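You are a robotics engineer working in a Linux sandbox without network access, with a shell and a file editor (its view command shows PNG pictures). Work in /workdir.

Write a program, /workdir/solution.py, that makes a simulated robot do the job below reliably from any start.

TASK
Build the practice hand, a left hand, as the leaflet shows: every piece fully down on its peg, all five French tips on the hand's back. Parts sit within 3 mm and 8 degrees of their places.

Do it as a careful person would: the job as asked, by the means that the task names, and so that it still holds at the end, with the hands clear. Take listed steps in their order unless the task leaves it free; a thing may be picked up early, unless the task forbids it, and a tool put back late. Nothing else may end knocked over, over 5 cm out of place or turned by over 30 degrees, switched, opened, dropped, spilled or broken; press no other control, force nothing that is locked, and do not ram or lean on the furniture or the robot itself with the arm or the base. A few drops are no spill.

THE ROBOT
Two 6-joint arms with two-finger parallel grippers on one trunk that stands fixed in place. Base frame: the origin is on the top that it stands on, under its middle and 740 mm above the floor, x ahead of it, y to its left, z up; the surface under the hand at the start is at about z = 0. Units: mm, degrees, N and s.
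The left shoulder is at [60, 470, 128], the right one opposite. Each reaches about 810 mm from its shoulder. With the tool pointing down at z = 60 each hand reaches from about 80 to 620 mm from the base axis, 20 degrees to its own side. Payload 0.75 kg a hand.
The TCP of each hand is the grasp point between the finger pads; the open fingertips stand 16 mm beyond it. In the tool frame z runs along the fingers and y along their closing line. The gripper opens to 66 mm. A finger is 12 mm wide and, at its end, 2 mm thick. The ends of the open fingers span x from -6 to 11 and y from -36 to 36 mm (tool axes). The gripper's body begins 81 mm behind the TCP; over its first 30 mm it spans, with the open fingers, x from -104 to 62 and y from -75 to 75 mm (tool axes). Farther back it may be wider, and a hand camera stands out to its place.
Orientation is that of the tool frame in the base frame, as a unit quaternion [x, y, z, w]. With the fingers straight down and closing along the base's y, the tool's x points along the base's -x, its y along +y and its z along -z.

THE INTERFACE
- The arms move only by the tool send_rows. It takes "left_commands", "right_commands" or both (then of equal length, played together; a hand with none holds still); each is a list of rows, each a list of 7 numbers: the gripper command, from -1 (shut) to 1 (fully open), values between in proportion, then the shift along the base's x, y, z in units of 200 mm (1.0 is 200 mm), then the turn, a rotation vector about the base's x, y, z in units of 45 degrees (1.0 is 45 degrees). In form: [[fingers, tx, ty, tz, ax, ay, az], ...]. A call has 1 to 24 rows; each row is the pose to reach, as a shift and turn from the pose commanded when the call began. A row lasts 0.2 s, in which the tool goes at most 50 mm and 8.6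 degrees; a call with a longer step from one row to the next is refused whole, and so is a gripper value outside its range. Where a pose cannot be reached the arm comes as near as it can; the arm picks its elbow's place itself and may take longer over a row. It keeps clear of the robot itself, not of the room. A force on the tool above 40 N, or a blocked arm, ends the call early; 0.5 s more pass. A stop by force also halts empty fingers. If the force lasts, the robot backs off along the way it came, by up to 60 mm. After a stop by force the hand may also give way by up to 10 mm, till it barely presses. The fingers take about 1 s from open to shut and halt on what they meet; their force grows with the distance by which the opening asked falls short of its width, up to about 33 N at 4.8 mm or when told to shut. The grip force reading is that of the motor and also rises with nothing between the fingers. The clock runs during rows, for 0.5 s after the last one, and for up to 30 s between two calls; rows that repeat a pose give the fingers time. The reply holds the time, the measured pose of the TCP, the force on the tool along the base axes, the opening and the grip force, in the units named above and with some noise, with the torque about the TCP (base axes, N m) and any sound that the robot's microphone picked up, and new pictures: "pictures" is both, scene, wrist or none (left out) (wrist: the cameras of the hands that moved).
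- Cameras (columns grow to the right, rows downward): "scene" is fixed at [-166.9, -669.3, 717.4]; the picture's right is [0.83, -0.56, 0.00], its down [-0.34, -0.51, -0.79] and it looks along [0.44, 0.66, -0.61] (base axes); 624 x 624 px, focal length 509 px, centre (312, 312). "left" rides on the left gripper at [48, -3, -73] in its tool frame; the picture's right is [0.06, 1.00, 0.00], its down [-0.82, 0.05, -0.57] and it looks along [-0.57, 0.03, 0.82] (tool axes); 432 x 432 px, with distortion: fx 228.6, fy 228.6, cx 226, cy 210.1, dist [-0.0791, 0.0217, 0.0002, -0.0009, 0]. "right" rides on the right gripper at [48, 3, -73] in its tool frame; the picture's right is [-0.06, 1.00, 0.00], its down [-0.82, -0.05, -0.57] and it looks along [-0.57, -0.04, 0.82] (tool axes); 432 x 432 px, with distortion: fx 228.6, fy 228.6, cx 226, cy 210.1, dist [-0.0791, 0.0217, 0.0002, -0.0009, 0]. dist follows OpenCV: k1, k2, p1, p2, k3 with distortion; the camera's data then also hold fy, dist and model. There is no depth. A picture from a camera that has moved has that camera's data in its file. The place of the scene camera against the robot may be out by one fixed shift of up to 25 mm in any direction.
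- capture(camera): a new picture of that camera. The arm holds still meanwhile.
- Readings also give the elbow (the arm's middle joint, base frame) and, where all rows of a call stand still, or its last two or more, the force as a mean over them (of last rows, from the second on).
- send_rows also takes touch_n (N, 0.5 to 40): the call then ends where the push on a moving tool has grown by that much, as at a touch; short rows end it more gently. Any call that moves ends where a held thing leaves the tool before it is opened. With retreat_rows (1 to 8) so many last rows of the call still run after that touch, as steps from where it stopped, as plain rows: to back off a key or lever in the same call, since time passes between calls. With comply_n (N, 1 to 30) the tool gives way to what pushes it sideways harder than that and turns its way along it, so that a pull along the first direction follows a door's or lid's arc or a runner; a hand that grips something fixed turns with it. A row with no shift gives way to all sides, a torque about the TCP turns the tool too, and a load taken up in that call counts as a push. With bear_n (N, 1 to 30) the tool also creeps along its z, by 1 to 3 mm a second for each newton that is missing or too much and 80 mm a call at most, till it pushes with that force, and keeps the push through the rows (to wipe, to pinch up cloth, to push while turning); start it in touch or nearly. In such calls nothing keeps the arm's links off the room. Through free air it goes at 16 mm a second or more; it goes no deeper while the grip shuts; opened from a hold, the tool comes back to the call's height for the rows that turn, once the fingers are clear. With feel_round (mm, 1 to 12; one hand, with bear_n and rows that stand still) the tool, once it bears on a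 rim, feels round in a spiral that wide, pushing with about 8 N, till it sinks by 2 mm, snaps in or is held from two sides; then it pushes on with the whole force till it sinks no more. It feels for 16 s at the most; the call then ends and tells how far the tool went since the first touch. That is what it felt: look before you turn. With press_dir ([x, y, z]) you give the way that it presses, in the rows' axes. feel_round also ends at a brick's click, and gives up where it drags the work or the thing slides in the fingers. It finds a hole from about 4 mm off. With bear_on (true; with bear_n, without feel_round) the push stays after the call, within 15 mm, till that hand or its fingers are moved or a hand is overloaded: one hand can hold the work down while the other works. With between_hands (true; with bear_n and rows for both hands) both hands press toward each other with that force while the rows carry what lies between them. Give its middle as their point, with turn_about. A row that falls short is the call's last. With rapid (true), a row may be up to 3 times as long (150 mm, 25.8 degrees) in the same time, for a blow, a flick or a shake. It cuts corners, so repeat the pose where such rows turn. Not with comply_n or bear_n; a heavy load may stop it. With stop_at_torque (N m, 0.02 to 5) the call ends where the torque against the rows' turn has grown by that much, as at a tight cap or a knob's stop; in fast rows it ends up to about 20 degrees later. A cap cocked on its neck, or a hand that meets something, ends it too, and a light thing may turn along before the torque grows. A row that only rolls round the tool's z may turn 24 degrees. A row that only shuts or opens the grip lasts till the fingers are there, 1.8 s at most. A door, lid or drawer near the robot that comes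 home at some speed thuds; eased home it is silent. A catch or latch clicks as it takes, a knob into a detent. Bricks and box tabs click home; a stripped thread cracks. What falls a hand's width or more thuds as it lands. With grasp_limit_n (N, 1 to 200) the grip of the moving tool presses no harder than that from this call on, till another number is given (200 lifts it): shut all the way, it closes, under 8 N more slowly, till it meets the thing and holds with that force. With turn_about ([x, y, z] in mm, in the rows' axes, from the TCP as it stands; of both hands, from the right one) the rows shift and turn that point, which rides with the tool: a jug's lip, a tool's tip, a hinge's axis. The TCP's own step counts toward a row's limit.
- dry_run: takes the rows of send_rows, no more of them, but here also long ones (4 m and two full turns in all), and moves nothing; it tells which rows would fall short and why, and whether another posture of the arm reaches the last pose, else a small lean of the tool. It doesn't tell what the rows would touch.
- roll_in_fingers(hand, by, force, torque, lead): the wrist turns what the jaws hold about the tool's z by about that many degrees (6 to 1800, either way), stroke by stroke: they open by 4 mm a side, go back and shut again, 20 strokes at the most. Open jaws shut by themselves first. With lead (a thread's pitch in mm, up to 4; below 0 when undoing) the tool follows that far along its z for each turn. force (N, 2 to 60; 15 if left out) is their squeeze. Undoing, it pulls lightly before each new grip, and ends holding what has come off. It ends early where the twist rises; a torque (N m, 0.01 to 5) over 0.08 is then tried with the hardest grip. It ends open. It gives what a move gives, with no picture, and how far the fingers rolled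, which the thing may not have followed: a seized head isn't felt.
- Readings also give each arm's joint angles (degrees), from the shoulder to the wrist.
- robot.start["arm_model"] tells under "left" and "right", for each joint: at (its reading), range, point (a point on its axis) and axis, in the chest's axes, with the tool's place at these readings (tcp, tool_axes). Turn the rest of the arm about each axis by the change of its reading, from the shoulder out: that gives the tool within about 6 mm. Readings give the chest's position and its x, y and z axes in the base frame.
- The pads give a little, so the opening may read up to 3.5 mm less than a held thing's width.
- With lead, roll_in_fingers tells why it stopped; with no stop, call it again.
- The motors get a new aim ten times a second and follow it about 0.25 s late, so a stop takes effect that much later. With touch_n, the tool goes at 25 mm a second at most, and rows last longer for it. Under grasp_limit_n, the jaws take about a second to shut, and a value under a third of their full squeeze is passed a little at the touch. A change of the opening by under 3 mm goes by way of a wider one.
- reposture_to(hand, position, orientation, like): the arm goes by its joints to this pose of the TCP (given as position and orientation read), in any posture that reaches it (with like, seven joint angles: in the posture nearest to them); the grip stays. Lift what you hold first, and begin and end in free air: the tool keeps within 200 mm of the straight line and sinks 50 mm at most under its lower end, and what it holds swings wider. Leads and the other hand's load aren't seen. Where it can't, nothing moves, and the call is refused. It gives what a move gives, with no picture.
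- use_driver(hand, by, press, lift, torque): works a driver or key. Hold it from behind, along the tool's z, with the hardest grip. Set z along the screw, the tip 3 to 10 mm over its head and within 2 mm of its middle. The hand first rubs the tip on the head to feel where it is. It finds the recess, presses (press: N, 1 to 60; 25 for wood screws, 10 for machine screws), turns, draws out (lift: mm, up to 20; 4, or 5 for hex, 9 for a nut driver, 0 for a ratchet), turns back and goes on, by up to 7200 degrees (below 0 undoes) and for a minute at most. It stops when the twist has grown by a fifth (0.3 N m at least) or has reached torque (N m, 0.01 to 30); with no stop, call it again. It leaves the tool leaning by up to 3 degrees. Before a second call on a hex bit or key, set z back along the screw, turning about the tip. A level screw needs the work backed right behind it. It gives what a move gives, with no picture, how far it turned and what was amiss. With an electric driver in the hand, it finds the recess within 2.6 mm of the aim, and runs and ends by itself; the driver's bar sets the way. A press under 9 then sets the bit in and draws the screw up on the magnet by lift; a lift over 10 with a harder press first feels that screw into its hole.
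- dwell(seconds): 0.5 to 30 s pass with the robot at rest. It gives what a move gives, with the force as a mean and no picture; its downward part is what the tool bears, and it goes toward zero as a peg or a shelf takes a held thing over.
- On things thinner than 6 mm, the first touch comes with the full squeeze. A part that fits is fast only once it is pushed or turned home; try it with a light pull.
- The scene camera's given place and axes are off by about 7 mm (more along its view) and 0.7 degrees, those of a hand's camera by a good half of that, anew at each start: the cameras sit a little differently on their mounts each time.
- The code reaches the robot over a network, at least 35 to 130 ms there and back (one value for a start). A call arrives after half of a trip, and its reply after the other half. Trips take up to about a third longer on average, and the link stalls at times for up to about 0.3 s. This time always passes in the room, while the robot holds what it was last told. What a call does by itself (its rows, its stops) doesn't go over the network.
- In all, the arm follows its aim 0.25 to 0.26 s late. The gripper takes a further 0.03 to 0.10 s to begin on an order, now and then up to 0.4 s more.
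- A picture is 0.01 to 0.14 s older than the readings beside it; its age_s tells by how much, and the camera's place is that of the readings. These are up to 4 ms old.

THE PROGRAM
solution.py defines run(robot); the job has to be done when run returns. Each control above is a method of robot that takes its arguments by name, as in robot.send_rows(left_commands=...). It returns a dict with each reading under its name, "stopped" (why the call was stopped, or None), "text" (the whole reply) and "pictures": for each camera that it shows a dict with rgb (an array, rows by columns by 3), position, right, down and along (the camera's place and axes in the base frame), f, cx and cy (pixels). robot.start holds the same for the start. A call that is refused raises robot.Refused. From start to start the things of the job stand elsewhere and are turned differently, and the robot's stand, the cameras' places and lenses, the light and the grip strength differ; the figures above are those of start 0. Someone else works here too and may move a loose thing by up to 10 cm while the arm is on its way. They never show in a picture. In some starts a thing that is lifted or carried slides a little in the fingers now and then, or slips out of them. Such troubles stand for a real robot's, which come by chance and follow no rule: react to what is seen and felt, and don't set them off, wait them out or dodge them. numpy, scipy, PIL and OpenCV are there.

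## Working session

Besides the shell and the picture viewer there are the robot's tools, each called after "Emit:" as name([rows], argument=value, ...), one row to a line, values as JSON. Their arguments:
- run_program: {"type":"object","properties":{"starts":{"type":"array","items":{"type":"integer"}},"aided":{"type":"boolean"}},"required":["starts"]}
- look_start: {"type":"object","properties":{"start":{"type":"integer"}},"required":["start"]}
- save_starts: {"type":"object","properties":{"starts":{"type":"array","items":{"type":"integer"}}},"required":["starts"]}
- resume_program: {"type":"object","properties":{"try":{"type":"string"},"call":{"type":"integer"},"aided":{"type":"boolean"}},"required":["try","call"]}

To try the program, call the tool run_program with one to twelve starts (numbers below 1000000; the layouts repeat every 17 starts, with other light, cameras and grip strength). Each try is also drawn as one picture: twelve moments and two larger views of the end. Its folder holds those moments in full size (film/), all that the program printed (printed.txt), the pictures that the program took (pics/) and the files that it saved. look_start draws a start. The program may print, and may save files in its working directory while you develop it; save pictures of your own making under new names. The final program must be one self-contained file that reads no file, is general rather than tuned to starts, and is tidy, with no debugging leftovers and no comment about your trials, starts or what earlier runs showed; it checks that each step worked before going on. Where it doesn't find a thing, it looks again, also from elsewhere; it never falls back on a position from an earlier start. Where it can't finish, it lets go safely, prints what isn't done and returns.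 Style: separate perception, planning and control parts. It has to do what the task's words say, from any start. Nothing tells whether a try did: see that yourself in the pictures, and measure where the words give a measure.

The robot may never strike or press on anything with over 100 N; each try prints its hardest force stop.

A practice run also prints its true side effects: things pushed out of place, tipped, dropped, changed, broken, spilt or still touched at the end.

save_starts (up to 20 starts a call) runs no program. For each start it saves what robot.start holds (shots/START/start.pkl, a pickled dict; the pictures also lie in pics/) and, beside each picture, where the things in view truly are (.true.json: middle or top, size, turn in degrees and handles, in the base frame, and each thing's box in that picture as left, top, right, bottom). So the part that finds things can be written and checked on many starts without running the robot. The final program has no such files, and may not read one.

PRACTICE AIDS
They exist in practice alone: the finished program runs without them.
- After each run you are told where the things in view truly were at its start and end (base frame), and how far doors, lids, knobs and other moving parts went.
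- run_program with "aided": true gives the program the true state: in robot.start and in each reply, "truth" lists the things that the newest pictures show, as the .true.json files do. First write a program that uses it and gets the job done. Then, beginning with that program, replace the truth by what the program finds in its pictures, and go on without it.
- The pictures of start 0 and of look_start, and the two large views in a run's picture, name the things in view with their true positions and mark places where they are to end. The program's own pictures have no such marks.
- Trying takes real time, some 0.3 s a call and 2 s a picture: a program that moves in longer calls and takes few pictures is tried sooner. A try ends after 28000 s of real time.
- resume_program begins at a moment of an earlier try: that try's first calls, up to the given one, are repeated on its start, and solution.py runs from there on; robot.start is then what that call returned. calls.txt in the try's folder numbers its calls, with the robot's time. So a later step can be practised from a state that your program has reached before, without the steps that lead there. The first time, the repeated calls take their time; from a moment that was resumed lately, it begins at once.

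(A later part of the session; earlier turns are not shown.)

```bash
cd /workdir && cat src/c_tracing.py src/d_belief.py src/e_world.py src/f_finding.py
```

```text
# ============================================================================ perception: pictures


def soft(value, level, width):
    return 1 / (1 + np.exp(np.clip((level - value) / width, -30, 30)))


def likeness(rgb):
    """For each colour, how much it looks like each stuff (last axis)."""
    r, g, b = rgb[..., 0], rgb[..., 1], rgb[..., 2]
    red, yellow, light = (r - g) / (r + g + 20), (g - b) / (g + b + 20), (r + g + b) / 3
    warm, teal = soft(red + yellow, 0.15, 0.02), soft(-red, 0.09, 0.02)
    gold = soft(yellow - 1.6 * red, 0.08, 0.025) * warm
    pink = soft(0.35 * red - yellow, 0.0, 0.012) * soft(red, 0.09, 0.015)
    plain, bright = (1 - warm) * (1 - teal) * (1 - pink), soft(light, 55, 6)
    return np.stack([warm * (1 - gold) * (1 - pink) * soft(r, 38, 4), plain * bright, pink, gold * soft(r, 38, 4),
                     plain * soft(-light, -105, 10), teal, plain * bright, soft(-np.maximum(r, g), -48, 5)], -1)


def white_balance(images):
    """The gains that make the table and the walls grey."""
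    colours = np.vstack([image[::3, ::3].reshape(-1, 3) for image in images]).astype(float)
    colours = colours[(colours.min(1) > 95) & (colours.max(1) < 245)]
    casts, cast = np.log(colours[:, [0, 2]] / colours[:, 1:2]), np.array([0.02, -0.05])
    for radius in (0.3, 0.15, 0.06, 0.04):
        near = casts[np.linalg.norm(casts - cast, axis=1) < radius]
        cast = np.median(near, 0) if len(near) else cast
    return np.exp(-np.array([cast[0], 0, cast[1]]))


def edge_channels():
    """For an edge from one stuff to another: the mix of red, green and blue that falls there, and by how much."""
    table = np.zeros((8, 8, 4), np.float32)
    for stuffs, others, mix, step in (
            ((SKIN,), (WHITE, TEAL, GREY, DARK), (1, 0, -1), 45),
            ((GOLD,), (WHITE, TEAL, GREY, DARK), (0.5, 0.5, -1), 45),
            ((GOLD,), (SKIN,), (-0.5, 1.5, -1), 40),
            ((SKIN,), (PINK,), (-0.3, 1.3, -1), 18),
            ((PINK,), (WHITE, TEAL, GREY), (1, -1, 0), 30),
            ((WHITE,), (TEAL, DARK), (1, 0, 0), 60),
            ((TEAL,), (DARK,), (-1, 0.5, 0.5), 22),
            ((GREY,), (TEAL, DARK), (1, 0, 0), 70)):
        for a, b in itertools.product(stuffs, others):
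            table[a, b], table[b, a] = (*mix, step), (*np.negative(mix), step)
    table[JAW, [SKIN, WHITE, TEAL, GREY]] = (0, -0.5, -0.5, 40)
    return table


CHANNELS = edge_channels()


class Picture:
    """An image with its lens. Places in it are given as xy: x / z and y / z in the camera's axes."""

    def __init__(self, shot, balance):
        self.raw = shot["rgb"]
        self.focal = np.array([shot["f"], shot.get("fy", shot["f"])])
        self.centre = np.array([shot["cx"], shot["cy"]])
        self.dist = np.array(shot.get("dist", np.zeros(5)), float)
        self.size, self.pixel = len(self.raw), 1 / shot["f"]
        self.rebalance(balance)

    def rebalance(self, gains):
        self.smooth = cv2.GaussianBlur(self.raw.astype(np.float32), (0, 0), 0.5) * np.float32(gains)

    def pixels(self, xy):
        k1, k2, p1, p2, k3 = self.dist
        x, y = xy[..., 0], xy[..., 1]
        r2 = x * x + y * y
        gain = 1 + r2 * (k1 + r2 * (k2 + r2 * k3))
        bent = np.stack([x * gain + 2 * p1 * x * y + p2 * (r2 + 2 * x * x),
                         y * gain + p1 * (r2 + 2 * y * y) + 2 * p2 * x * y], -1)
        return bent * self.focal + self.centre

    def shows(self, xy, margin=4):
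        uv = self.pixels(xy)
        return (abs(xy).max(-1) < 1.2) & (uv.min(-1) > margin) & (uv.max(-1) < self.size - 1 - margin)

    def colours(self, xy):
        """The colours at a two-dimensional array of places."""
        uv = self.pixels(xy).astype(np.float32)
        return cv2.remap(self.smooth, uv[..., 0], uv[..., 1], cv2.INTER_LINEAR, borderMode=cv2.BORDER_REPLICATE)


def first_hits(placed, rays):
    """Depth and stuff of what each ray meets first, of solids with their poses in the camera's axes."""
    depth, stuff = np.full(len(rays), np.inf), np.full(len(rays), GREY)
    ways = rays / np.linalg.norm(rays, axis=1, keepdims=True)
    for solid, pose in placed:
        middle = pose[:3, :3] @ solid.middle + pose[:3, 3]
        room = middle @ middle - solid.radius ** 2
        near = np.flatnonzero(ways @ middle > np.sqrt(room)) if room > 0 else np.arange(len(rays))
        if len(near):
            entry = solid.entry(-pose[:3, :3].T @ pose[:3, 3], rays[near] @ pose[:3, :3])
            first = entry < depth[near]
            depth[near[first]], stuff[near[first]] = entry[first], solid.stuff
    return depth, stuff


def outline(solid, pose, step):
    """Points along a solid's outline (camera's axes) with the outward normal in the picture."""
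    seen = carry(pose, solid.points)
    if seen[:, 2].min() < 12:
        return np.zeros((0, 5))
    xy = seen[:, :2] / seen[:, 2:]
    if (xy.min(0) > 1.1).any() or (xy.max(0) < -1.1).any():
        return np.zeros((0, 5))
    ring = cv2.convexHull(np.float32(xy * 100), returnPoints=False)[:, 0]
    after = np.r_[ring[1:], ring[0]]
    sides = xy[after] - xy[ring]
    lengths = np.hypot(sides[:, 0], sides[:, 1]) + 1e-12
    ends = np.cumsum(lengths)
    count = int(min(max(ends[-1] / step, 10), 140))
    along = (np.arange(count) + 0.5) * ends[-1] / count
    k = np.searchsorted(ends, along)
    a, b, share = seen[ring[k]], seen[after[k]], 1 - (ends[k] - along) / lengths[k]
    share = share * a[:, 2] / (share * a[:, 2] + (1 - share) * b[:, 2])
    return np.column_stack([a + share[:, None] * (b - a), sides[k, 1] / lengths[k], -sides[k, 0] / lengths[k]])


def find_edges(picture, xy, normals, inner, outer, reach):
    """How many pixels along each normal the picture shows an edge between these stuffs, and how clearly."""
    steps = np.arange(-int(2 * reach) - 6, int(2 * reach) + 7) * 0.5
    strips = picture.colours(xy[:, None] + normals[:, None] * (steps * picture.pixel)[:, None])
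    channel = CHANNELS[inner, outer]
    level = np.einsum("nkc,nc->nk", strips, channel[:, :3]) / channel[:, 3:]
    fall = level[:, 4:-8] - level[:, 8:-4]
    shade = np.clip(np.maximum(strips[:, 2:-10], strips[:, 10:-2]).max(2) / 130, 0.35, 1)
    like = likeness(strips)
    own = np.take_along_axis(like, inner[:, None, None], 2)[..., 0]
    other = np.take_along_axis(like, outer[:, None, None], 2)[..., 0]
    against_anything = (np.isin(inner, (SKIN, GOLD, JAW)) & (outer != PINK))[:, None]
    other = np.where(against_anything, 1 - own, other + 0.5 * (1 - own) * (inner == WHITE)[:, None] * like[..., TEAL])
    fits = np.maximum(own[:, 1:-11], own[:, 3:-9]) * np.maximum(other[:, 9:-3], other[:, 11:-1])
    peak = np.zeros(fall.shape, bool)
    peak[:, 1:-1] = (fall[:, 1:-1] >= fall[:, :-2]) & (fall[:, 1:-1] > fall[:, 2:])
    quality, at = np.clip(fall / shade / 0.45, 0, 1) * fits * peak, steps[6:-6]
    best = np.clip(np.argmax(quality * np.exp(-0.7 * (at / reach) ** 2), 1), 1, len(at) - 2)
    rows = np.arange(len(xy))
    a, b, c = fall[rows, best - 1], fall[rows, best], fall[rows, best + 1]
    return at[best] + 0.5 * np.clip(0.5 * (a - c) / np.minimum(a - 2 * b + c, -1e-6), -1, 1), quality[rows, best]


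class Edges:
    """The visible outline of one thing in one picture, and where the picture has it."""

    def __init__(self, points, normals, offsets, quality, pixel):
        self.points, self.normals, self.offsets, self.quality, self.pixel = points, normals, offsets, quality, pixel

    def agreement(self, slack=1.0):
        """The share of the outline that lies on edges of the picture."""
        return float(np.mean(np.minimum(self.quality / 0.4, 1) * np.exp(-0.5 * (self.offsets / slack) ** 2)))

    def equations(self, slack):
        """Normal equations for the thing's twist in the camera's axes."""
        depth = self.points[:, 2:]
        across = np.c_[self.normals, -(self.normals * self.points[:, :2] / depth).sum(1)] / depth / self.pixel
        slopes = np.c_[across, np.cross(self.points, across)]
        weights = (self.quality > 0.2) * self.quality / (1 + (self.offsets / slack) ** 2) / (0.3 + slack) ** 2
        return slopes.T @ (slopes * weights[:, None]), slopes.T @ (self.offsets * weights)


def trace(picture, things, wanted, reach):
    """Edges for the wanted keys of things, a dict of (solids, pose in the camera's axes)."""
    step = max(2.5, reach / 4) * picture.pixel
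    rows = [np.c_[ring, np.tile((n, solid.stuff), (len(ring), 1))]
            for n, key in enumerate(wanted) for solid in things[key][0] if solid.traced
            for ring in [outline(solid, things[key][1], step)] if len(ring)]
    rows = np.vstack(rows + [np.zeros((0, 7))])
    rows = rows[picture.shows(rows[:, :2] / rows[:, 2:3])]
    xy, normals, count = rows[:, :2] / rows[:, 2:3], rows[:, 3:5], len(rows)
    aside = 1.5 * picture.pixel * normals
    depth, stuff = first_hits([(solid, pose) for solids, pose in things.values() for solid in solids],
                              np.c_[np.vstack([xy, xy - aside, xy + aside]), np.ones(3 * count)])
    inner, outer = rows[:, 6].astype(int), stuff[2 * count:]
    keep = (depth[:count] > rows[:, 2] - 1) & (depth[2 * count:] > rows[:, 2] - 6)
    keep &= (stuff[count:2 * count] == inner) & (CHANNELS[inner, outer, 3] > 0)
    if not keep.any():
        return {}
    rows = rows[keep]
    offsets, quality = find_edges(picture, xy[keep], normals[keep], inner[keep], outer[keep], reach)
    return {key: Edges(rows[own, :3], rows[own, 3:5], offsets[own], quality[own], picture.pixel)
            for n, key in enumerate(wanted) for own in [rows[:, 5] == n] if own.sum() >= 6}


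# ============================================================================== perception: belief
# One Gaussian covers the errors of the arms' readings, the cameras' mounts and the poses of all things.


def spread(across, up, lean, spin):
    """Standard deviations of a twist, from mm and degrees."""
    return np.array([across, across, up, lean * DEG, lean * DEG, spin * DEG])


class Belief:
    SLOTS = 96

    def __init__(self):
        self.mean, self.cov = np.zeros(6 * self.SLOTS), np.zeros((6 * self.SLOTS, 6 * self.SLOTS))
        self.free = [slice(6 * n, 6 * n + 6) for n in reversed(range(self.SLOTS))]

    def claim(self, deviations):
        slot = self.free.pop()
        self.reset(slot, np.diag(np.square(deviations)))
        return slot

    def reset(self, slot, cov=0.0):
        self.mean[slot] = self.cov[slot] = self.cov[:, slot] = 0
        self.cov[slot, slot] = cov

    def release(self, slot):
        self.reset(slot)
        self.free.append(slot)

    def follow(self, slot, share, deviations):
        """A new slot that keeps a share of what is known of another."""
        new = self.free.pop()
        self.mean[new] = share * self.mean[slot]
        self.cov[new] = share * self.cov[slot]
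        self.cov[:, new] = share * self.cov[:, slot]
        self.cov[new, new] += (1 - share ** 2) * np.diag(np.square(deviations))
        return new

    def settle(self, measure, stages):
        """Takes in a measurement, which gives normal equations at the present mean for each stage."""
        live = np.flatnonzero(np.diag(self.cov))
        pairs = np.ix_(live, live)
        start, prior = self.mean[live], self.cov[pairs]
        for stage in stages:
            weight, pull = measure(stage)
            system = np.eye(len(live)) + prior @ weight[pairs]
            self.mean[live] = start + np.linalg.solve(system, prior @ (pull[live] + weight[pairs] @ (self.mean[live] - start)))
        after = np.linalg.solve(system, prior)
        self.cov[pairs] = (after + after.T) / 2


class Frame:
    """An uncertain pose, fixed to the room, to another frame or to an arm's tool."""

    def __init__(self, belief, parent, pose, deviations):
        self.belief, self.parent, self.anchor, self.slot = belief, parent, pose, belief.claim(deviations)

    def locate(self, stances=None):
        """The pose in the room, and its twist for each unknown."""
        outer, slopes = self.parent.locate(stances) if self.parent else (np.eye(4), np.zeros((6, len(self.belief.mean))))
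        anchor = outer @ self.anchor
        pose = anchor @ nudge(self.belief.mean[self.slot])
        slopes[:, self.slot] += adjoint(make_pose(anchor[:3, :3], pose[:3, 3]))
        return pose, slopes

    @property
    def pose(self):
        return self.locate()[0]

    @property
    def local(self):
        return self.anchor @ nudge(self.belief.mean[self.slot])

    def put(self, parent, pose, deviations, axes=np.eye(4)):
        """Forgets what was known. The deviations hold about axes given in the frame's own."""
        self.parent, self.anchor = parent, pose
        self.belief.reset(self.slot)
        self.loosen(deviations, axes)

    def loosen(self, deviations, axes=np.eye(4)):
        root = adjoint(axes) * deviations
        self.belief.cov[self.slot, self.slot] += root @ root.T


class Stance:
    """An arm's readings at one moment, with the part of their error that changes from place to place."""

    def __init__(self, joints, opening, slot):
        self.joints, self.opening, self.slot = joints, opening, slot


class Tool:
    """Where an arm's tool truly is, given the readings of its motors."""
    MASSES = ((1, (30, 0, 170), 1.0), (2, (0, 0, 130), 0.7), (5, (0, 0, 90), 0.9))
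    GIVE = np.array([0, 0, 0.07, 0.2, 0.03, 0]) * DEG
    USUAL_TORQUE = np.array([0, 6.0, 3.4, 0, 0, 0])
    WOBBLE = spread(0.5, 0.5, 0.15, 0.2)

    def __init__(self, belief, hand, joints, opening):
        self.belief, self.hand = belief, hand
        self.offsets = belief.claim(np.array([2, 2, 2, 2.5, 2.5, 2.5]) * DEG)
        self.give = belief.claim(np.array([0, 0.02, 0.05, 0.12, 0.1, 0]) * DEG)
        self.foot = Frame(belief, None, shift(*SHOULDER[hand]), spread(5, 3, 0.4, 0))
        self.stance = Stance(joints, opening, belief.claim(self.WOBBLE))

    def moved(self, joints, opening):
        """Starts a new stance and returns the old one."""
        old = self.stance
        share = 0.9 * np.exp(-np.linalg.norm(joints - old.joints) / (25 * DEG)) + 0.09 * np.allclose(joints, old.joints, atol=0.001)
        self.stance = Stance(joints, opening, self.belief.follow(old.slot, share, self.WOBBLE))
        return old

    def torques(self, joints):
        frames = joint_frames(self.hand, joints)
        twists, torques = joint_twists(self.hand, frames), -self.USUAL_TORQUE
        for link, middle, mass in self.MASSES:
            x, y, _ = carry(frames[link], middle)
            torques[:link + 1] -= (twists[2] + twists[3] * y - twists[4] * x)[:link + 1] * mass * 9.81e-3
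        return torques

    def bent(self, joints):
        mean = self.belief.mean
        return joints + mean[self.offsets] + (self.GIVE + mean[self.give]) * self.torques(joints)

    def root(self):
        return self.foot.local @ shift(*-SHOULDER[self.hand])

    def locate(self, stances=None):
        stance = stances[self.hand] if stances else self.stance
        frames, root, slopes = joint_frames(self.hand, self.bent(stance.joints)), self.root(), self.foot.locate()[1]
        slopes[:, self.offsets] = adjoint(root) @ joint_twists(self.hand, frames)
        slopes[:, self.give] = slopes[:, self.offsets] * self.torques(stance.joints)
        slopes[:, stance.slot] = adjoint(root @ frames[-1])
        return root @ frames[-1] @ nudge(self.belief.mean[stance.slot]), slopes

    @property
    def pose(self):
        return self.locate()[0]

    def pose_at(self, joints):
        return self.root() @ tool_pose(self.hand, self.bent(joints))

    def readings_for(self, pose, nearby=False):
        """The readings at which the tool has this pose, or None. Nearby, the present local error holds too."""
        if nearby:
            pose = pose @ inverse(nudge(self.belief.mean[self.stance.slot]))
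        true = joints_for(self.hand, inverse(self.root()) @ pose)
        return None if true is None else 2 * true - self.bent(true - self.belief.mean[self.offsets]) - self.belief.mean[self.offsets]


class Thing(Frame):
    def __init__(self, belief, kind, parent, pose, deviations):
        super().__init__(belief, parent, pose, deviations)
        self.kind, self.solids = kind, SHAPES[kind]


class View:
    """A picture, the camera that took it and the stances of both arms at that time."""

    def __init__(self, picture, camera, stances):
        self.picture, self.camera, self.stances, self.edges = picture, camera, stances, {}

    @property
    def pose(self):
        return self.camera.locate(self.stances)[0]


def blurred(weight, pull, pose, size, slack):
    """Weakens normal equations by what a model and a picture cannot tell about a thing at this pose."""
    middle = pose[:3, 3]
    far = np.linalg.norm(middle)
    floor = np.diag(spread(0.0006 * far, 0.0006 * far, 8 / size, 8 / size) ** 2)
    floor[:3, :3] += np.outer(middle, middle) * (0.0006 * far / size) ** 2
    lever = adjoint(shift(*middle))
    system = np.eye(6) + weight @ lever @ floor @ lever.T * (slack / 0.5) ** 2
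    return np.linalg.solve(system, weight), np.linalg.solve(system, pull)


def shot_pose(shot):
    return make_pose(Rotation.from_matrix(np.c_[shot["right"], shot["down"], shot["along"]]).as_matrix(), shot["position"])


def read_pose(reply, hand):
    return make_pose(Rotation.from_quat(reply[hand + "_orientation"]).as_matrix(), reply[hand + "_position"])


def read_joints(reply, hand):
    return np.delete(reply[hand + "_joint angles"], 2) * DEG


COARSE = ((40, 16), (30, 10), (20, 6), (12, 3), (7, 1.5), (4, 0.8), (3, 0.5))
MEDIUM = ((12, 5), (8, 2.5), (5, 1.2), (3, 0.6), (2, 0.5))
FINE = ((5, 2), (3, 1), (2, 0.5), (2, 0.5))


class World:
    """What is believed of the robot and of the things, and how pictures correct it."""

    def __init__(self, start):
        self.belief = Belief()
        self.tools = {hand: Tool(self.belief, hand, read_joints(start, hand), start[hand + "_gripper_width"]) for hand in HANDS}
        self.cameras = {"scene": Frame(self.belief, None, shot_pose(start["pictures"]["scene"]), spread(17, 20, 0.7, 0.7))}
        for hand in HANDS:
            mount = inverse(read_pose(start, hand)) @ shot_pose(start["pictures"][hand])
            self.cameras[hand] = Frame(self.belief, self.tools[hand], mount, spread(4, 5, 0.35, 0.35))
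        self.balance = {name: white_balance([shot["rgb"]]) for name, shot in start["pictures"].items()}
        self.things, self.views, self.old_stances = [], [], []
        self.board = self.stand = None
        self.clutter = np.zeros((0, 4))

    def add(self, kind, parent, pose, deviations):
        self.things.append(Thing(self.belief, kind, parent, pose, deviations))
        return self.things[-1]

    def remove(self, thing):
        self.things.remove(thing)
        self.belief.release(thing.slot)

    def note(self, hand, joints, opening):
        """Takes in an arm's newest readings."""
        tool = self.tools[hand]
        self.old_stances.append(tool.moved(joints, opening))
        used = [stance for view in self.views for stance in view.stances.values()]
        for stance in [stance for stance in self.old_stances if stance not in used]:
            self.old_stances.remove(stance)
            self.belief.release(stance.slot)

    def view(self, name, shot):
        """Keeps a new picture until forget_views."""
        stances = {hand: tool.stance for hand, tool in self.tools.items()}
        self.views.append(View(Picture(shot, self.balance[name]), self.cameras[name], stances))
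        return self.views[-1]

    def forget_views(self):
        self.views = []

    def arrange(self, view):
        """Things and jaws in a view: solids and pose in the camera's axes, and that pose's twist for each unknown."""
        camera, camera_slopes = view.camera.locate(view.stances)
        back = inverse(camera)
        located = {thing: (thing.solids, *thing.locate(view.stances)) for thing in self.things}
        for hand, tool in self.tools.items():
            pose, slopes = tool.locate(view.stances)
            for side, solids in JAWS.items():
                located[hand, side] = solids, pose @ shift(y=side * view.stances[hand].opening / 2), slopes
        into_camera = adjoint(back)
        return ({key: (solids, back @ pose) for key, (solids, pose, _) in located.items()},
                {key: into_camera @ (slopes - camera_slopes) for key, (_, _, slopes) in located.items()})

    def fit(self, views, wanted, stages):
        """Corrects the belief till the outlines of the wanted things lie on the edges in the views."""
        def measure(stage):
            reach, slack = stage
            count = len(self.belief.mean)
            left, right, pull = [np.zeros((1, count))], [np.zeros((1, count))], np.zeros(count)
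            for view in views:
                scene, slopes = self.arrange(view)
                view.edges = trace(view.picture, scene, wanted, reach)
                for key, edges in view.edges.items():
                    middle = edges.points.mean(0)
                    size = max(np.linalg.norm(edges.points - middle, axis=1).mean(), 5)
                    weight, push = blurred(*edges.equations(slack), shift(*middle), size, slack)
                    trust = soft(edges.agreement(2 * slack), 0.3, 0.06)
                    left.append(slopes[key])
                    right.append(trust * weight @ slopes[key])
                    pull += trust * push @ slopes[key]
            return np.vstack(left).T @ np.vstack(right), pull
        self.belief.settle(measure, stages)


# ============================================================================= perception: finding


def floor_places(view, height, stride):
    """Every few pixels: where the ray meets a level plane, and what the colour is like."""
    picture, pose = view.picture, view.pose
    line = np.arange(-1.1, 1.1, stride * picture.pixel)
    xy = np.stack(np.meshgrid(line, line), -1)
    like, rays = likeness(picture.colours(xy)), np.dstack([xy, np.ones(xy.shape[:2])]) @ pose[:3, :3].T
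    keep = picture.shows(xy) & (rays[..., 2] < -0.2)
    return pose[:3, 3] + rays[keep] * (height - pose[2, 3]) / rays[keep][:, 2:], like[keep]


def find_board(world, view):
    """Adds the board and the stand where the scene camera shows them."""
    places, like = floor_places(view, BOARD_TOP, 3)
    near = (abs(places[:, 0] - 300) < 450) & (abs(places[:, 1]) < 600)
    places, votes, half = places[near], (like[:, TEAL] - 0.7 * like[:, GREY])[near], np.array(BOARD_SIZE) / 2
    best = (-np.inf, None)
    for yaw in np.arange(-12, 13, 2) * DEG:
        local = carry(turn(2, -yaw), places)
        xs, ys = np.arange(120, 440, 4.0), np.arange(-180, 200, 4.0)
        sums = (abs(local[:, 0] - xs[:, None]) < half[0]) * votes @ (abs(local[:, 1] - ys[:, None]) < half[1]).T
        i, j = np.unravel_index(sums.argmax(), sums.shape)
        best = max(best, (sums[i, j], turn(2, yaw) @ shift(xs[i], ys[j])), key=lambda entry: entry[0])
    world.board = world.add("board", None, best[1], spread(40, 0, 0, 3))
    world.stand = world.add("stand", world.board, shift(60, 0, BOARD_TOP) @ turn(2, -90 * DEG), spread(8, 0, 0, 4))
    world.fit([view], [world.board], MEDIUM)
```

```bash
cd /workdir && cat src/g_space.py src/h_looks.py src/k_control.py src/m_moves.py; cat dev/dbg.py dev/ex.py solution.py dev/mk.sh
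```

```text
# ================================================================================= planning: space

JOINT_RANGE = np.array([(-170, 170), (-100, 66), (12, 173), (-170, 170), (14, 122), (-170, 170)]) * DEG
WALLS = np.array([375.0, 595.0])
GRIPPER_BODY = [Solid(box((-42, 62), (-77, 77), (-125, -80))),
                Solid(np.vstack([box((-106, 0), (-28, 28), (-135, -88)), box((-60, 0), (-28, 28), (-80,))])),
                Solid(box((-45, 45), (-42, 42), (-235, -110)))]


def facing(yaw, tilt):
    """Fingers down, then swung by the tilt toward the yaw's direction; the camera is on the low side."""
    return turn(2, yaw) @ turn(1, np.pi - tilt)


def in_range(joints):
    return joints is not None and bool(np.all((JOINT_RANGE[:, 0] < joints) & (joints < JOINT_RANGE[:, 1])))


def rod(start, end, radius):
    """Balls (x, y, z, radius) along a line."""
    count = int(np.linalg.norm(np.subtract(end, start)) / (0.5 * radius)) + 2
    return np.c_[np.linspace(start, end, count), np.full(count, radius)]


def thinned(points, spacing):
    return points[np.unique(np.round(points / spacing), axis=0, return_index=True)[1]]


def skin_points(solids, spacing):
    """Points all over the solids."""
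    points = []
    for solid in solids:
        for a, b, c in solid.points[ConvexHull(solid.points).simplices]:
            count = int(max(np.linalg.norm(a - b), np.linalg.norm(a - c), np.linalg.norm(b - c)) / spacing) + 1
            points += [(a * i + b * j + c * (count - i - j)) / count for i in range(count + 1) for j in range(count + 1 - i)]
    return thinned(np.array(points), spacing)


CLOUDS = {kind: skin_points(solids, {"stand": 14, "palm": 7, "wrist piece": 8}.get(kind, 5))
          for kind, solids in SHAPES.items() if kind != "board"}
HULLS = {kind: Solid(thinned(cloud, 7)) for kind, cloud in CLOUDS.items()}


class Shell:
    """Convex solids at poses, joined for quick distances."""

    def __init__(self, placed):
        planes = [solid.planes @ inverse(pose) for solid, pose in placed]
        self.planes, self.starts = np.float32(np.vstack(planes)), np.cumsum([0] + [len(group) for group in planes[:-1]])
        self.points = np.vstack([carry(pose, solid.points) for solid, pose in placed])
        self.middle = (self.points.min(0) + self.points.max(0)) / 2
        self.radius = np.linalg.norm(self.points - self.middle, axis=1).max()

    def distance(self, pose, balls, cap=60.0):
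        local = (balls[:, :3] - pose[:3, 3]) @ pose[:3, :3]
        near = np.linalg.norm(local - self.middle, axis=1) - balls[:, 3] < self.radius + cap
        if not near.any():
            return cap
        heights = self.planes[:, :3] @ np.float32(local[near].T) + self.planes[:, 3:]
        return min(float((np.maximum.reduceat(heights, self.starts).min(0) - balls[near, 3]).min()), cap)


BODY_SHELL = Shell([(solid, np.eye(4)) for solid in GRIPPER_BODY])
BODY_CLOUD = skin_points(GRIPPER_BODY, 25)


@functools.lru_cache(64)
def jaw_shell(opening):
    return Shell([(solid, shift(y=side * opening / 2)) for side, solids in JAWS.items() for solid in solids])


def arm_balls(hand, joints):
    frames = joint_frames(hand, joints)
    shoulder, elbow, wrist = (frames[n][:3, 3] for n in (1, 2, 4))
    crook = carry(frames[1], (0, 0, UPPER_ARM[2]))
    return np.vstack([rod(shoulder, crook, 38), rod(crook, elbow, 50), rod(elbow, wrist, 42)])


def fixture_balls(board):
    """The mast, the arms' feet and the leaflet, which leans behind the board."""
    ring = oval(1, 1, 0, power=2, count=16)
    balls = [np.c_[ring * 30 + (0, 0, z), np.full(16, 14)] for z in (8, 24, 40)]
    balls += [rod((0, 0, 50), (-5, 0, 100), 36), rod((-5, 0, 100), (-170, 0, 470), 28)]
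    for hand in HANDS:
        foot = SHOULDER[hand] * (1, 1, 0)
        balls += [np.c_[ring * 100 + foot, np.full(16, 20)], rod(foot + (0, 0, 20), foot + (0, 0, 110), 80),
                  rod(foot + (-60, 0, 20), foot + (-170, 0, 20), 65)]
    sheet = [(193 + 150 * share, y, 260 * share) for share in np.linspace(0, 1, 17) for y in np.linspace(-212, 212, 23)]
    return np.vstack(balls + [np.c_[carry(board, sheet), np.full(len(sheet), 10)]])


class Space:
    """The room as one arm meets it at present."""
    BODY_MARGIN, ARM_MARGIN = 5.0, 8.0

    def __init__(self, world, hand, without=()):
        self.hand, self.tool, self.board = hand, world.tools[hand], world.board.pose
        balls = [fixture_balls(self.board), world.clutter]
        for thing in world.things:
            if thing.kind != "board" and thing not in without and thing.parent is not self.tool:
                cloud = CLOUDS[thing.kind]
                balls.append(np.c_[carry(thing.pose, cloud), np.full(len(cloud), 0.5)])
        for other in world.tools.values():
            if other is not self.tool:
                grip = carry(other.pose, np.vstack([BODY_CLOUD, jaw_shell(round(other.stance.opening)).points]))
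                balls += [np.c_[grip, np.full(len(grip), 25)], arm_balls(other.hand, other.stance.joints) + (0, 0, 0, 15)]
        self.balls = np.vstack(balls)
        far = np.linalg.norm(self.balls[:, :2] - SHOULDER[hand][:2], axis=1) > 260
        self.tall = thinned(self.balls[far & (self.balls[:, 2] > 50)], 18)

    def floor(self, points):
        inside = abs(carry(inverse(self.board), points)[..., :2]) < np.array(BOARD_SIZE) / 2 + 4
        return BOARD_TOP * inside.all(-1)

    def walls(self, points):
        return (WALLS - carry(inverse(self.board), points)[:, :2]).min(1)

    def shell_room(self, shell, pose):
        points = carry(pose, shell.points)
        return min(shell.distance(pose, self.balls), (points[:, 2] - self.floor(points)).min(), self.walls(points).min())

    def room(self, joints, opening, load=None):
        """How far the arm, its gripper and the shell that it holds stay from everything."""
        if not in_range(joints):
            return -100.0
        pose, arm = self.tool.pose_at(joints), arm_balls(self.hand, joints)
        gaps = [self.shell_room(jaw_shell(round(opening)), pose), self.shell_room(BODY_SHELL, pose) - self.BODY_MARGIN,
                (cdist(arm[:, :3], self.tall[:, :3]) - arm[:, 3:] - self.tall[:, 3]).min() - self.ARM_MARGIN,
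                (self.walls(arm[:, :3]) - arm[:, 3]).min()]
        return min(gaps + ([self.shell_room(load, pose)] if load else []))

    def sweep(self, start, end, step=14.0):
        """Joint angles along the straight line in joint space."""
        count = int(np.ceil(abs(end - start) @ (500, 450, 400, 170, 200, 110) / step * 0.6)) + 1
        return np.linspace(start, end, count + 1)[1:]

    def line(self, start, end, step=8.0):
        """Joint angles along a straight line of the tool, or None."""
        far, angle = gap_between(start, end)
        count = int(max(far / step, angle / (3 * DEG))) + 1
        path = [self.tool.readings_for(blend(start, end, n / count)) for n in range(1, count + 1)]
        return path if all(map(in_range, path)) else None

    def route(self, start, end, opening, load=None, margin=14.0):
        """A free path as a list of joint angles, or None. Near its ends it may be as tight as they are."""
        ends = [(self.tool.pose_at(joints), self.room(joints, opening, load)) for joints in (start, end)]

        @functools.lru_cache(None)
        def free(a, b):
            path = self.sweep(np.array(a), np.array(b))
            for joints in itertools.chain(path[4::8], path):
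                pose = self.tool.pose_at(joints)
                need = min([margin] + [room - 1.5 + 0.15 * np.linalg.norm(pose[:3, 3] - at[:3, 3]) for at, room in ends])
                if self.room(joints, opening, load) < need:
                    return False
            return True

        def raised(pose, rise):
            return self.tool.readings_for(shift(z=rise) @ pose)

        def backed(pose, rise):
            return self.tool.readings_for(shift(z=rise) @ pose @ shift(z=-40))

        def options():
            yield []
            for rise in (40, 90, 160):
                yield [raised(self.tool.pose_at((start + end) / 2), rise)]
            lifts = [(lift, rise) for rise in (30, 70, 130) for lift in (raised, backed)]
            outs, ins = ([lift(pose, rise) for lift, rise in lifts] for pose, _ in ends)
            yield from ([via] for via in outs + ins)
            yield from ([a, b] for a, b in itertools.product(outs, ins))
            dice = np.random.default_rng(0)
            for _ in range(150):
                via = (start + end) / 2 + dice.normal(size=6) * np.array([20, 15, 15, 15, 15, 40]) * DEG - np.array([0, 15, 0, 0, 0, 0]) * DEG
                yield [outs[dice.integers(6)], via, ins[dice.integers(6)]]

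        for vias in options():
            if all(map(in_range, vias)):
                stops = [tuple(joints) for joints in (start, *vias, end)]
                if all(free(a, b) for a, b in zip(stops, stops[1:])):
                    return [np.array(stop) for stop in stops[1:]]
        return None


def strain(joints):
    """A cost that prefers easy postures."""
    return abs(joints[3]) + 0.25 * abs(joints[5]) + 3 * max(0, 35 * DEG - joints[4]) + 3 * max(0, 45 * DEG - joints[2])


def viewpoints(world, space, target, distance, wish, lowest=0.0):
    """Postures in which the hand's camera sees a point clear of the jaws, the best first.

    wish gives a cost for the direction of view.
    """
    camera, sight, found = world.cameras[space.hand].local[:3, 3], unit((-0.14, 0, 1)), []
    for yaw, tilt in itertools.product(np.arange(0, 360, 20) * DEG, np.array([-20, -8, 5, 18, 30, 42]) * DEG):
        pose = facing(yaw, tilt)
        way = pose[:3, :3] @ sight
        pose[:3, 3] = target - distance * way - pose[:3, :3] @ camera
        joints = space.tool.readings_for(pose)
        if in_range(joints) and pose[2, 3] > lowest:
            effort = 0.25 * np.linalg.norm(joints - space.tool.stance.joints)
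            found.append((wish(way) + 0.4 * strain(joints) + effort, joints))
    return (joints for _, joints in sorted(found, key=lambda entry: entry[0]) if space.room(joints, OPEN) > 15)


# ========================================================================================= control


class Trouble(Exception):
    """A step did not work out."""


class Arm:
    """Turns paths of joint readings into rows, allowing for the joints' sag and friction."""
    FRICTION = np.array([0.28, 0.53, 0.45, 0.2, 0.17, 0.33]) * DEG
    SAG = np.array([0, 0.135, 0.2, 0.65, 0.45, 0]) * DEG

    def __init__(self, robot, world, hand):
        self.robot, self.world, self.hand, self.tool = robot, world, hand, world.tools[hand]
        self.lead, self.asked, self.reply = np.zeros(6), OPEN, robot.start
        self.aim = self.resting(self.joints)

    @property
    def joints(self):
        return self.tool.stance.joints

    @property
    def opening(self):
        return self.tool.stance.opening

    def resting(self, joints):
        """The aim at which the joints rest without friction."""
        return joints - self.SAG * (self.tool.torques(joints) + Tool.USUAL_TORQUE)

    def split(self, path, pace):
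        """Cuts a path into steps that fit into rows."""
        steps, last = [], self.joints
        for joints in path:
            count = 1
            while True:
                pieces = np.linspace(last, joints, count + 1)
                poses = [tool_pose(self.hand, piece) for piece in pieces]
                gaps = np.array([gap_between(a, b) for a, b in zip(poses, poses[1:])])
                excess = (gaps / (pace, 6.3 * DEG)).max()
                if excess <= 1:
                    break
                count = max(count + 1, int(count * excess))
            steps, last = steps + list(pieces[1:]), joints
        return steps

    def play(self, steps, **options):
        """One call, with a row for each step."""
        start, last, before, rows = tool_pose(self.hand, self.aim), self.joints, self.joints, []
        for joints in steps:
            self.lead = np.clip(self.lead + (joints - last) / (0.04 * DEG), -1, 1)
            self.aim, last = self.resting(joints) + self.FRICTION * self.lead, joints
            pose = tool_pose(self.hand, self.aim)
            swing = Rotation.from_matrix(pose[:3, :3] @ start[:3, :3].T).as_rotvec() / (45 * DEG)
            rows.append([2 * self.asked / OPEN - 1, *(pose[:3, 3] - start[:3, 3]) / 200, *swing])
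        reply = self.send(rows, **options)
        excess = self.aim - self.resting(self.joints)
        sliding = (self.joints - before) * self.lead > 0.15 * DEG
        expected = np.where(sliding, self.FRICTION * self.lead, np.clip(excess, -self.FRICTION, self.FRICTION))
        self.aim = self.aim - (excess - expected) * (1.0 if reply["stopped"] or abs(last - before).max() > 3 * DEG else 0.7)
        return reply

    def send(self, rows, **options):
        self.reply = self.robot.send_rows(**{self.hand + "_commands": np.array(rows, float).tolist()}, **options)
        for hand in HANDS:
            joints = joints_for(hand, read_pose(self.reply, hand))
            self.world.note(hand, read_joints(self.reply, hand) if joints is None else joints, self.reply[hand + "_gripper_width"])
        return self.reply

    def follow(self, path, pace=34.0, **options):
        """Goes along a path and comes to rest. Returns why it was stopped, if it was."""
        steps = self.split(path, pace)
        steps.append(steps[-1])
        while steps:
            turned = np.cumsum([gap_between(tool_pose(self.hand, a), tool_pose(self.hand, b))[1] for a, b in zip([self.joints] + steps, steps)])
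            count = min(24, int(np.sum(turned < 150 * DEG)))
            reply, steps = self.play(steps[:count], **options), steps[count:]
            if reply["stopped"]:
                return reply["stopped"]
        return None

    def glide(self, pose, pace=15.0, **options):
        """Moves the tool along a straight line."""
        start = self.tool.pose
        far, angle = gap_between(start, pose)
        count = int(max(far / pace, angle / (5 * DEG))) + 1
        path = [self.tool.readings_for(blend(start, pose, n / count), nearby=True) for n in range(1, count + 1)]
        if any(joints is None for joints in path):
            raise Trouble("a pose is out of reach")
        return self.follow(path, **options)

    def fingers(self, opening, **options):
        self.asked = float(np.clip(opening, 0, OPEN))
        return self.send([[2 * self.asked / OPEN - 1, 0, 0, 0, 0, 0, 0]] * 2, **options)

    def look(self):
        shot = self.robot.capture(camera=self.hand)["pictures"][self.hand]
        joints = joints_for(self.hand, shot_pose(shot) @ inverse(self.world.cameras[self.hand].anchor))
        self.world.note(self.hand, self.joints if joints is None else joints, self.opening)
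        return self.world.view(self.hand, shot)


class Worker:
    """One arm that finds its way round the room."""

    def __init__(self, robot, world, hand):
        self.world, self.hand, self.tool, self.arm = world, hand, world.tools[hand], Arm(robot, world, hand)
        self.home = joints_for(hand, shift(270, -420 * SIDE[hand], 290) @ facing(0, 0))

    def load(self):
        held = [(HULLS[thing.kind], thing.local) for thing in self.world.things if thing.parent is self.tool]
        return Shell(held) if held else None

    def travel(self, joints, space=None):
        """Goes there if there is a free way."""
        space = space or Space(self.world, self.hand)
        opening = max(self.arm.opening, self.arm.asked)
        for margin in (22, 12):
            path = space.route(self.arm.joints, joints, opening, self.load(), margin)
            if path is not None:
                stopped = self.arm.follow(path)
                if stopped:
                    raise Trouble(f"the {self.hand} arm was stopped: {stopped}")
                return True
        return False

    def look_at(self, target, distance, wish, lowest=0.0):
        space = Space(self.world, self.hand)
        for joints in itertools.islice(viewpoints(self.world, space, np.array(target), distance, wish, lowest), 3):
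            if self.travel(joints, space):
                return self.arm.look()
        return None


def toward(azimuth, lean):
    """A wish for a direction of view."""
    best = np.array([np.cos(azimuth) * np.sin(lean), np.sin(azimuth) * np.sin(lean), -np.cos(lean)])
    return lambda way: 4 * np.linalg.norm(way - best)


SURVEY = (((100, 270), 90, 8), ((-150, 270), 150, 14), ((-150, 90), 130, 24), ((-130, -20), 60, 30), ((0, 110), 90, 5),
          ((60, -10), 90, 30), ((170, 120), 20, 28), ((180, 300), 20, 26), ((20, 340), -30, 18), ((-20, 200), 80, 30))


def survey(world, workers, robot):
    """Looks over the table with all cameras and fits them to the board and the stand."""
    find_board(world, world.view("scene", robot.start["pictures"]["scene"]))
    world.forget_views()
    for worker in sorted(workers.values(), key=lambda worker: -abs(worker.tool.pose[1, 3])):
        worker.travel(worker.home)
    world.view("scene", robot.capture(camera="scene")["pictures"]["scene"])
    for hand, worker in workers.items():
        side = -SIDE[hand]
        for (x, y), azimuth, lean in SURVEY:
            target = carry(world.board.pose, (x, y * side, 10))
            worker.look_at(target, 300, toward(-side * azimuth * DEG, lean * DEG), 165)
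        worker.travel(worker.home)
    for name, camera in world.cameras.items():
        own = [view.picture for view in world.views if view.camera is camera]
        world.balance[name] = white_balance([picture.raw for picture in own])
        for picture in own:
            picture.rebalance(world.balance[name])
    world.fit(world.views, [world.board, world.stand, *itertools.product(HANDS, JAWS)], COARSE)


import numpy as np, cv2, pickle
from lib import *
NAMES={'long finger joint':'long joint','short finger joint':'short joint','fingertip':'fingertip','thumb joint':'thumb joint','thumb tip':'thumb tip','wrist piece':'wrist piece','palm piece':'palm','gold cuff':'cuff'}
def overlay(view,scale=2,edges=None):
    pic=view.picture
    im=cv2.resize(pic.raw[...,::-1],None,fx=scale,fy=scale,interpolation=cv2.INTER_CUBIC)
    for e in (view.edges if edges is None else edges).values():
        xy=e.points[:,:2]/e.points[:,2:]
        for a,b,w in zip((pic.pixels(xy)+.5)*scale-.5,(pic.pixels(xy+e.normals*e.offsets[:,None]*e.pixel)+.5)*scale-.5,e.quality):
            if w>.2: cv2.line(im,tuple(a.round().astype(int)),tuple(b.round().astype(int)),(0,0,255))
            cv2.circle(im,tuple(a.round().astype(int)),1 if scale>1.6 else 0,(0,255,0) if w>.2 else (255,0,0),-1)
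    return im
def tile(ims,n):
    h=max(i.shape[0] for i in ims); w=max(i.shape[1] for i in ims)
    ims=[cv2.copyMakeBorder(i,0,h-i.shape[0],0,w-i.shape[1],0) for i in ims]
    while len(ims)%n: ims.append(np.zeros_like(ims[0]))
    return np.vstack([np.hstack(ims[i:i+n]) for i in range(0,len(ims),n)])
def truth_pose(t):
    k=NAMES[t['name']]
    return k,shift(*t['centre'][:2],t['foot_top_z'][0])@turn(2,t['yaw']*DEG)@shift(-9.7 if k=='palm' else 0)
def tw(T): return (twist_of(T)/[1,1,1,DEG,DEG,DEG]).round(2)
np.set_printoptions(linewidth=200,suppress=True)
import copy, time
class Spy:
    """counts calls, so that a state can be saved for resume_program"""
    def __init__(s,robot,n=0): s.robot=robot; s.start=robot.start; s.n=n; s.Refused=robot.Refused; s.truth=robot.start.get('truth'); s.clock=robot.start.get('clock'); s.shots=[]
    def __getattr__(s,k):
        if k.startswith('__') or k=='robot': raise AttributeError(k)
        f=getattr(s.robot,k)
        def g(**a):
            s.n+=1; r=f(**a); s.truth=r.get('truth') or s.truth; s.clock=r.get('clock',s.clock); return r
        return g
    def __getstate__(s): return dict(n=s.n)
    def __setstate__(s,d): s.__dict__.update(d)
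def _pic_get(s): return {k:v for k,v in s.__dict__.items() if k!='smooth'}|dict(gains=s.smooth.mean((0,1))/cv2.GaussianBlur(s.raw.astype(np.float32),(0,0),.5).mean((0,1)))
def _pic_set(s,d): s.__dict__.update(d); s.rebalance(d['gains'])
Picture.__getstate__=_pic_get; Picture.__setstate__=_pic_set
def _thing_get(s): return {k:v for k,v in s.__dict__.items() if k!='solids'}
def _thing_set(s,d): s.__dict__.update(d); s.solids=SHAPES[d['kind']]
Thing.__getstate__=_thing_get; Thing.__setstate__=_thing_set
def _arm_get(s): return {k:({a:b for a,b in v.items() if a!='pictures'} if k=='reply' else v) for k,v in s.__dict__.items()}
Arm.__getstate__=_arm_get
def save(spy,*state): pickle.dump((spy,*state),open(f'state{spy.n}.pkl','wb')); print('saved state',spy.n)
def restore(robot,path):
    spy,*state=pickle.load(open(path,'rb')); spy.__init__(robot,spy.n); return (spy,*state)
from dbg import *
def grasp(height,spin,tilt): return shift(z=height)@facing(spin,tilt)@shift(-3.6,0,-16.8)
def rd(w,tag=''):
    r=w.arm.reply; h=w.hand
    print(f"  {tag} F",r[h+'_wrist_force'],'T',r[h+'_wrist_torque'],'w',r[h+'_gripper_width'],'g',r[h+'_gripper_force'],r['stopped'] or '',[l for l in r['text'].split('\n') if l and ':' not in l or l.startswith(('sound','heard','feel','felt'))])
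IMS=[]
def see(world,ws,stages=FINE,keep=True):
    V=[w.arm.look() for w in ws]
    world.fit(V,world.things+list(itertools.product(HANDS,JAWS)),stages)
    if keep: IMS.extend(overlay(v,1.5) for v in V)
    world.forget_views(); return V
def dump(name='dbg',n=3):
    for i in range(0,len(IMS),6): cv2.imwrite(f'{name}{i//6}.png',tile(IMS[i:i+6],n))
def servo(w,goal,tol=.5,n=3):
    for i in range(n):
        w.arm.glide(goal()); e=tw(inverse(goal())@w.tool.pose)
        if np.linalg.norm(e[:3])<tol: break
    print('  servo',i+1,e)
def options(world,w,part,seat,height,tilts,width,spins=(0,180)):
    sp=Space(world,w.hand,[part]); out=[]
    flips=(0,) if part.kind in('palm','fingertip','thumb tip') else (0,180)
    for tilt,spin,flip in itertools.product(tilts,spins,flips):
        G=grasp(height,spin*DEG,tilt*DEG); P=part.pose@turn(2,flip*DEG)
        qs=[w.tool.readings_for(T) for T in (P@G,P@G@shift(z=-45),seat@G,seat@shift(z=40)@G)]
        if all(map(in_range,qs)):
            r=min(sp.room(q,width) for q in qs)
            if r>1: out.append((sum(map(strain,qs))-min(r,8)*.2,tilt,spin,flip,r))
    out.sort(); print(part.kind,w.hand,[np.round(o,1).tolist() for o in out[:2]]); return out
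def pick(world,w,part,G,width,obs=(),**k):
    w.arm.asked=width
    assert w.travel(w.tool.readings_for(part.pose@G@shift(z=-45)))
    part.loosen(spread(2,0,0,3)); see(world,[w],MEDIUM[1:],False)
    w.arm.glide(part.pose@G@shift(z=-12)); see(world,[w],keep=False)
    servo(w,lambda:part.pose@G,1); see(world,[w],keep=False)
    w.arm.fingers(0,**k); rd(w,'shut')
    L=inverse(w.tool.pose)@part.pose
    part.put(w.tool,L,spread(1.5,1,3,4)); see(world,[w],MEDIUM[1:],False)
    w.arm.glide(shift(z=35)@w.tool.pose); part.loosen(spread(.5,.5,2,2)); V=see(world,[w,*obs],keep=False); print('  lifted',tw(G@part.local),round(V[0].edges[part].agreement(),2))
def flip(part,deg): part.put(part.parent,part.local@turn(2,deg*DEG),spread(1,0,0,2))
def report(part,seat,tag): print('  ',tag,tw(inverse(seat())@part.pose))
def hover(world,w,part,seat,top,obs=()):
    goal=lambda z:(lambda: seat()@shift(z=z)@inverse(part.local))
    q=w.tool.readings_for(goal(top+28)()); sp=Space(world,w.hand); print('  room',sp.room(w.arm.joints,w.arm.opening,w.load()),sp.room(q,w.arm.opening,w.load()),(q/DEG).round(),(w.arm.joints/DEG).round())
    assert w.travel(q)
    see(world,[w],MEDIUM[1:],False); report(part,seat,'high')
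    w.arm.glide(goal(top+12)()); part.loosen(spread(.2,.2,.5,.5)); see(world,[w]); report(part,seat,'own')
    if obs: see(world,obs); report(part,seat,'other')
    w.arm.glide(goal(top+6)()); report(part,seat,'6')
    w.arm.glide(goal(top+2)()); report(part,seat,'2')
    return goal
def insert(world,w,part,parent,rel,top,width,off=(0,0)):
    seat=lambda: parent.pose@rel
    goal=lambda z:seat()@shift(*off,z)@inverse(part.local)
    assert w.travel(w.tool.readings_for(goal(top+28)))
    part.loosen(spread(.3,.3,1,1)); see(world,[w],MEDIUM[1:],False)
    w.arm.glide(goal(top+12)); part.loosen(spread(.2,.2,.5,.5)); see(world,[w]); report(part,seat,'12')
    for z in (7,4,2):
        w.arm.glide(goal(top+z)); report(part,seat,str(z))
    w.arm.glide(goal(-4),pace=4,touch_n=6); rd(w,'touch'); report(part,seat,'pred')
    part.loosen(spread(1,1,3,2)); see(world,[w],MEDIUM[1:]); report(part,seat,'seen')
    ok=tw(inverse(seat())@part.pose)[2]<2
    if ok: release(world,w,part,parent,rel,width)
    return ok
def release(world,w,part,parent,rel,width):
    w.arm.fingers(width); part.put(parent,rel,spread(.5,1,1.5,2)); w.arm.glide(w.tool.pose@shift(z=-40)); see(world,[w],keep=False); report(part,lambda:parent.pose@rel,'left')
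def choose(world,kind,hand): 
    c=[t for t in world.things if t.kind==kind and t.parent is None]
    return sorted(c,key=lambda t:t.pose[1,3]*SIDE[hand])[0]
def do(world,workers,kind,hand,parent,rel,height,tilts,width,top,off=(0,0),**k):
    w=workers[hand]; part=choose(world,kind,hand)
    o=options(world,w,part,parent.pose@rel,height,tilts,width)[0]; flip(part,o[3]); G=grasp(height,o[2]*DEG,o[1]*DEG)
    pick(world,w,part,G,width,**k)
    return part,insert(world,w,part,parent,rel,top,width,off)
import sys; sys.path.insert(0,'/workdir/dev')
from ex import *
def run(robot):
    robot,world,workers=restore(robot,'/workdir/runs/009_start4/state65.pkl')
    R,L=workers['right'],workers['left']
    wrist=world.things[2]; seat=lambda: world.stand.pose@shift(z=18)
    try:
        R.arm.glide(seat()@shift(z=-4)@inverse(wrist.local),pace=4,touch_n=6); release(world,R,wrist,world.stand,shift(z=18),62)
        L.travel(L.home)
        cuff,ok=do(world,workers,'cuff','right',world.stand,shift(z=17.5),4,(15,),66,62)
        palm,ok=do(world,workers,'palm','right',wrist,shift(z=44),48,(20,),50,18)
        save(robot,world,workers)
        for n,h in ((0,'right'),(1,'right')):
            part,ok=do(world,workers,'long joint',h,palm,KNUCKLES[n],16,(25,),32,11)
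        save(robot,world,workers)
    finally: dump()
#!/bin/bash
# concatenates the source parts
cd /workdir; cat src/[a-y]_*.py > dev/lib.py
```

View /workdir/start0/pics/000_scene.png

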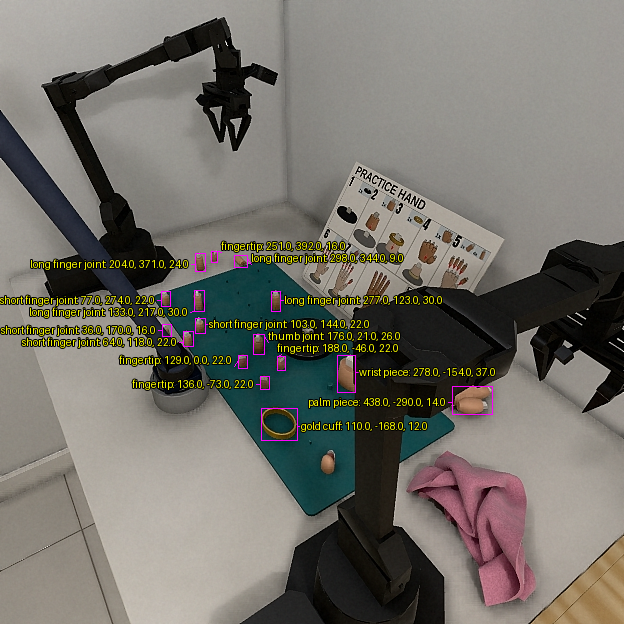

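```bash
cd /workdir && ls runs runs/010_start4 pics | head -80; cat runs/010_start4/printed.txt | tail -50
```

```text
pics:
a.png
leaf.png
m0.png
m1.png
m2.png

runs:
002_start1
003_start6
004_start6
005_start15
005_start2
005_start6
006_start4
007_start0
007_start3
007_start4
008_start4
009_start4
010_start4

runs/010_start4:
calls.txt
dbg0.png
film
film.png
pics
printed.txt
solution.py
state117.pkl
   left [-0.53 -0.13 -0.21  0.16 -0.27  0.35]
cuff right [[1.6, 15.0, 180.0, 0.0, 2.5], [2.0, 15.0, 180.0, 180.0, 2.5]]
  servo 3 [ 0.55  1.53 -1.73 -0.23  0.15 -0.19]
  shut F [0.9, 0.5, 0.6] T [-0.06, 0.01, 0.02] w 52.5 g 33.0  []
  lifted [-0.26  0.04 -1.84  0.27  0.11 -0.14] 0.88
   12 [-1.68 -0.75 73.17  0.33  0.06  0.31]
   7 [-1.07 -0.68 72.14  0.35  0.17  0.29]
   4 [ 0.77  1.5  67.37 -0.29  0.1  -0.19]
   2 [ 0.76  1.67 63.78  0.03  0.1  -0.2 ]
  touch F [-0.4, -0.4, 1.0] T [0.1, -0.14, -0.02] w 52.5 g 32.6 stopped in row 18 (right hand): the force on the tool changed by as much as was asked; the commanded pose now lies on the row's line, as far along as the tool got []
   pred [-0.65 -0.24  0.14  0.36  0.24  0.16]
   seen [-1.01  0.21  0.17  0.4  -0.34  0.02]
   left [-0.58 -0.03  0.5  -0.37 -0.81  0.19]
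palm right [[0.9, 20.0, 180.0, 0.0, 24.3]]
  servo 3 [ 1.14 -0.94  0.69  0.36  0.04 -0.14]
  shut F [-1.0, -0.5, -0.6] T [0.1, -0.01, 0.1] w 24.9 g 32.9  []
  lifted [-1.9  -0.53  0.89 -0.32  0.08 -0.04] 0.8
   12 [-0.54 -0.2  29.27 -0.1  -0.03  0.26]
   7 [ 0.7   1.98 24.59  0.33 -0.   -0.21]
   4 [ 1.29  1.11 20.17  0.25 -0.08 -0.16]
   2 [ 0.29 -0.94 21.9  -0.21  0.09 -0.01]
  touch F [0.5, -0.1, 0.7] T [0.1, -0.16, -0.01] w 24.9 g 32.7 stopped in row 4 (right hand): the force on the tool changed by as much as was asked; the commanded pose now lies on the row's line, as far along as the tool got []
   pred [-2.07 -0.19 17.88  0.06  0.64  0.16]
   seen [-2.55  0.11 18.    0.06  0.38 -0.03]
saved state 117
long joint right []
Traceback (most recent call last):
  File "solution.py", line 14, in run
    part,ok=do(world,workers,'long joint',h,palm,KNUCKLES[n],16,(25,),32,11)
            ~~^^^^^^^^^^^^^^^^^^^^^^^^^^^^^^^^^^^^^^^^^^^^^^^^^^^^^^^^^^^^^^
  File "/workdir/dev/ex.py", line 71, in do
    o=options(world,w,part,parent.pose@rel,height,tilts,width)[0]; flip(part,o[3]); G=grasp(height,o[2]*DEG,o[1]*DEG)
      ~~~~~~~~~~~~~~~~~~~~~~~~~~~~~~~~~~~~~~~~~~~~~~~~~~~~~~~~^^^
IndexError: list index out of range
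```

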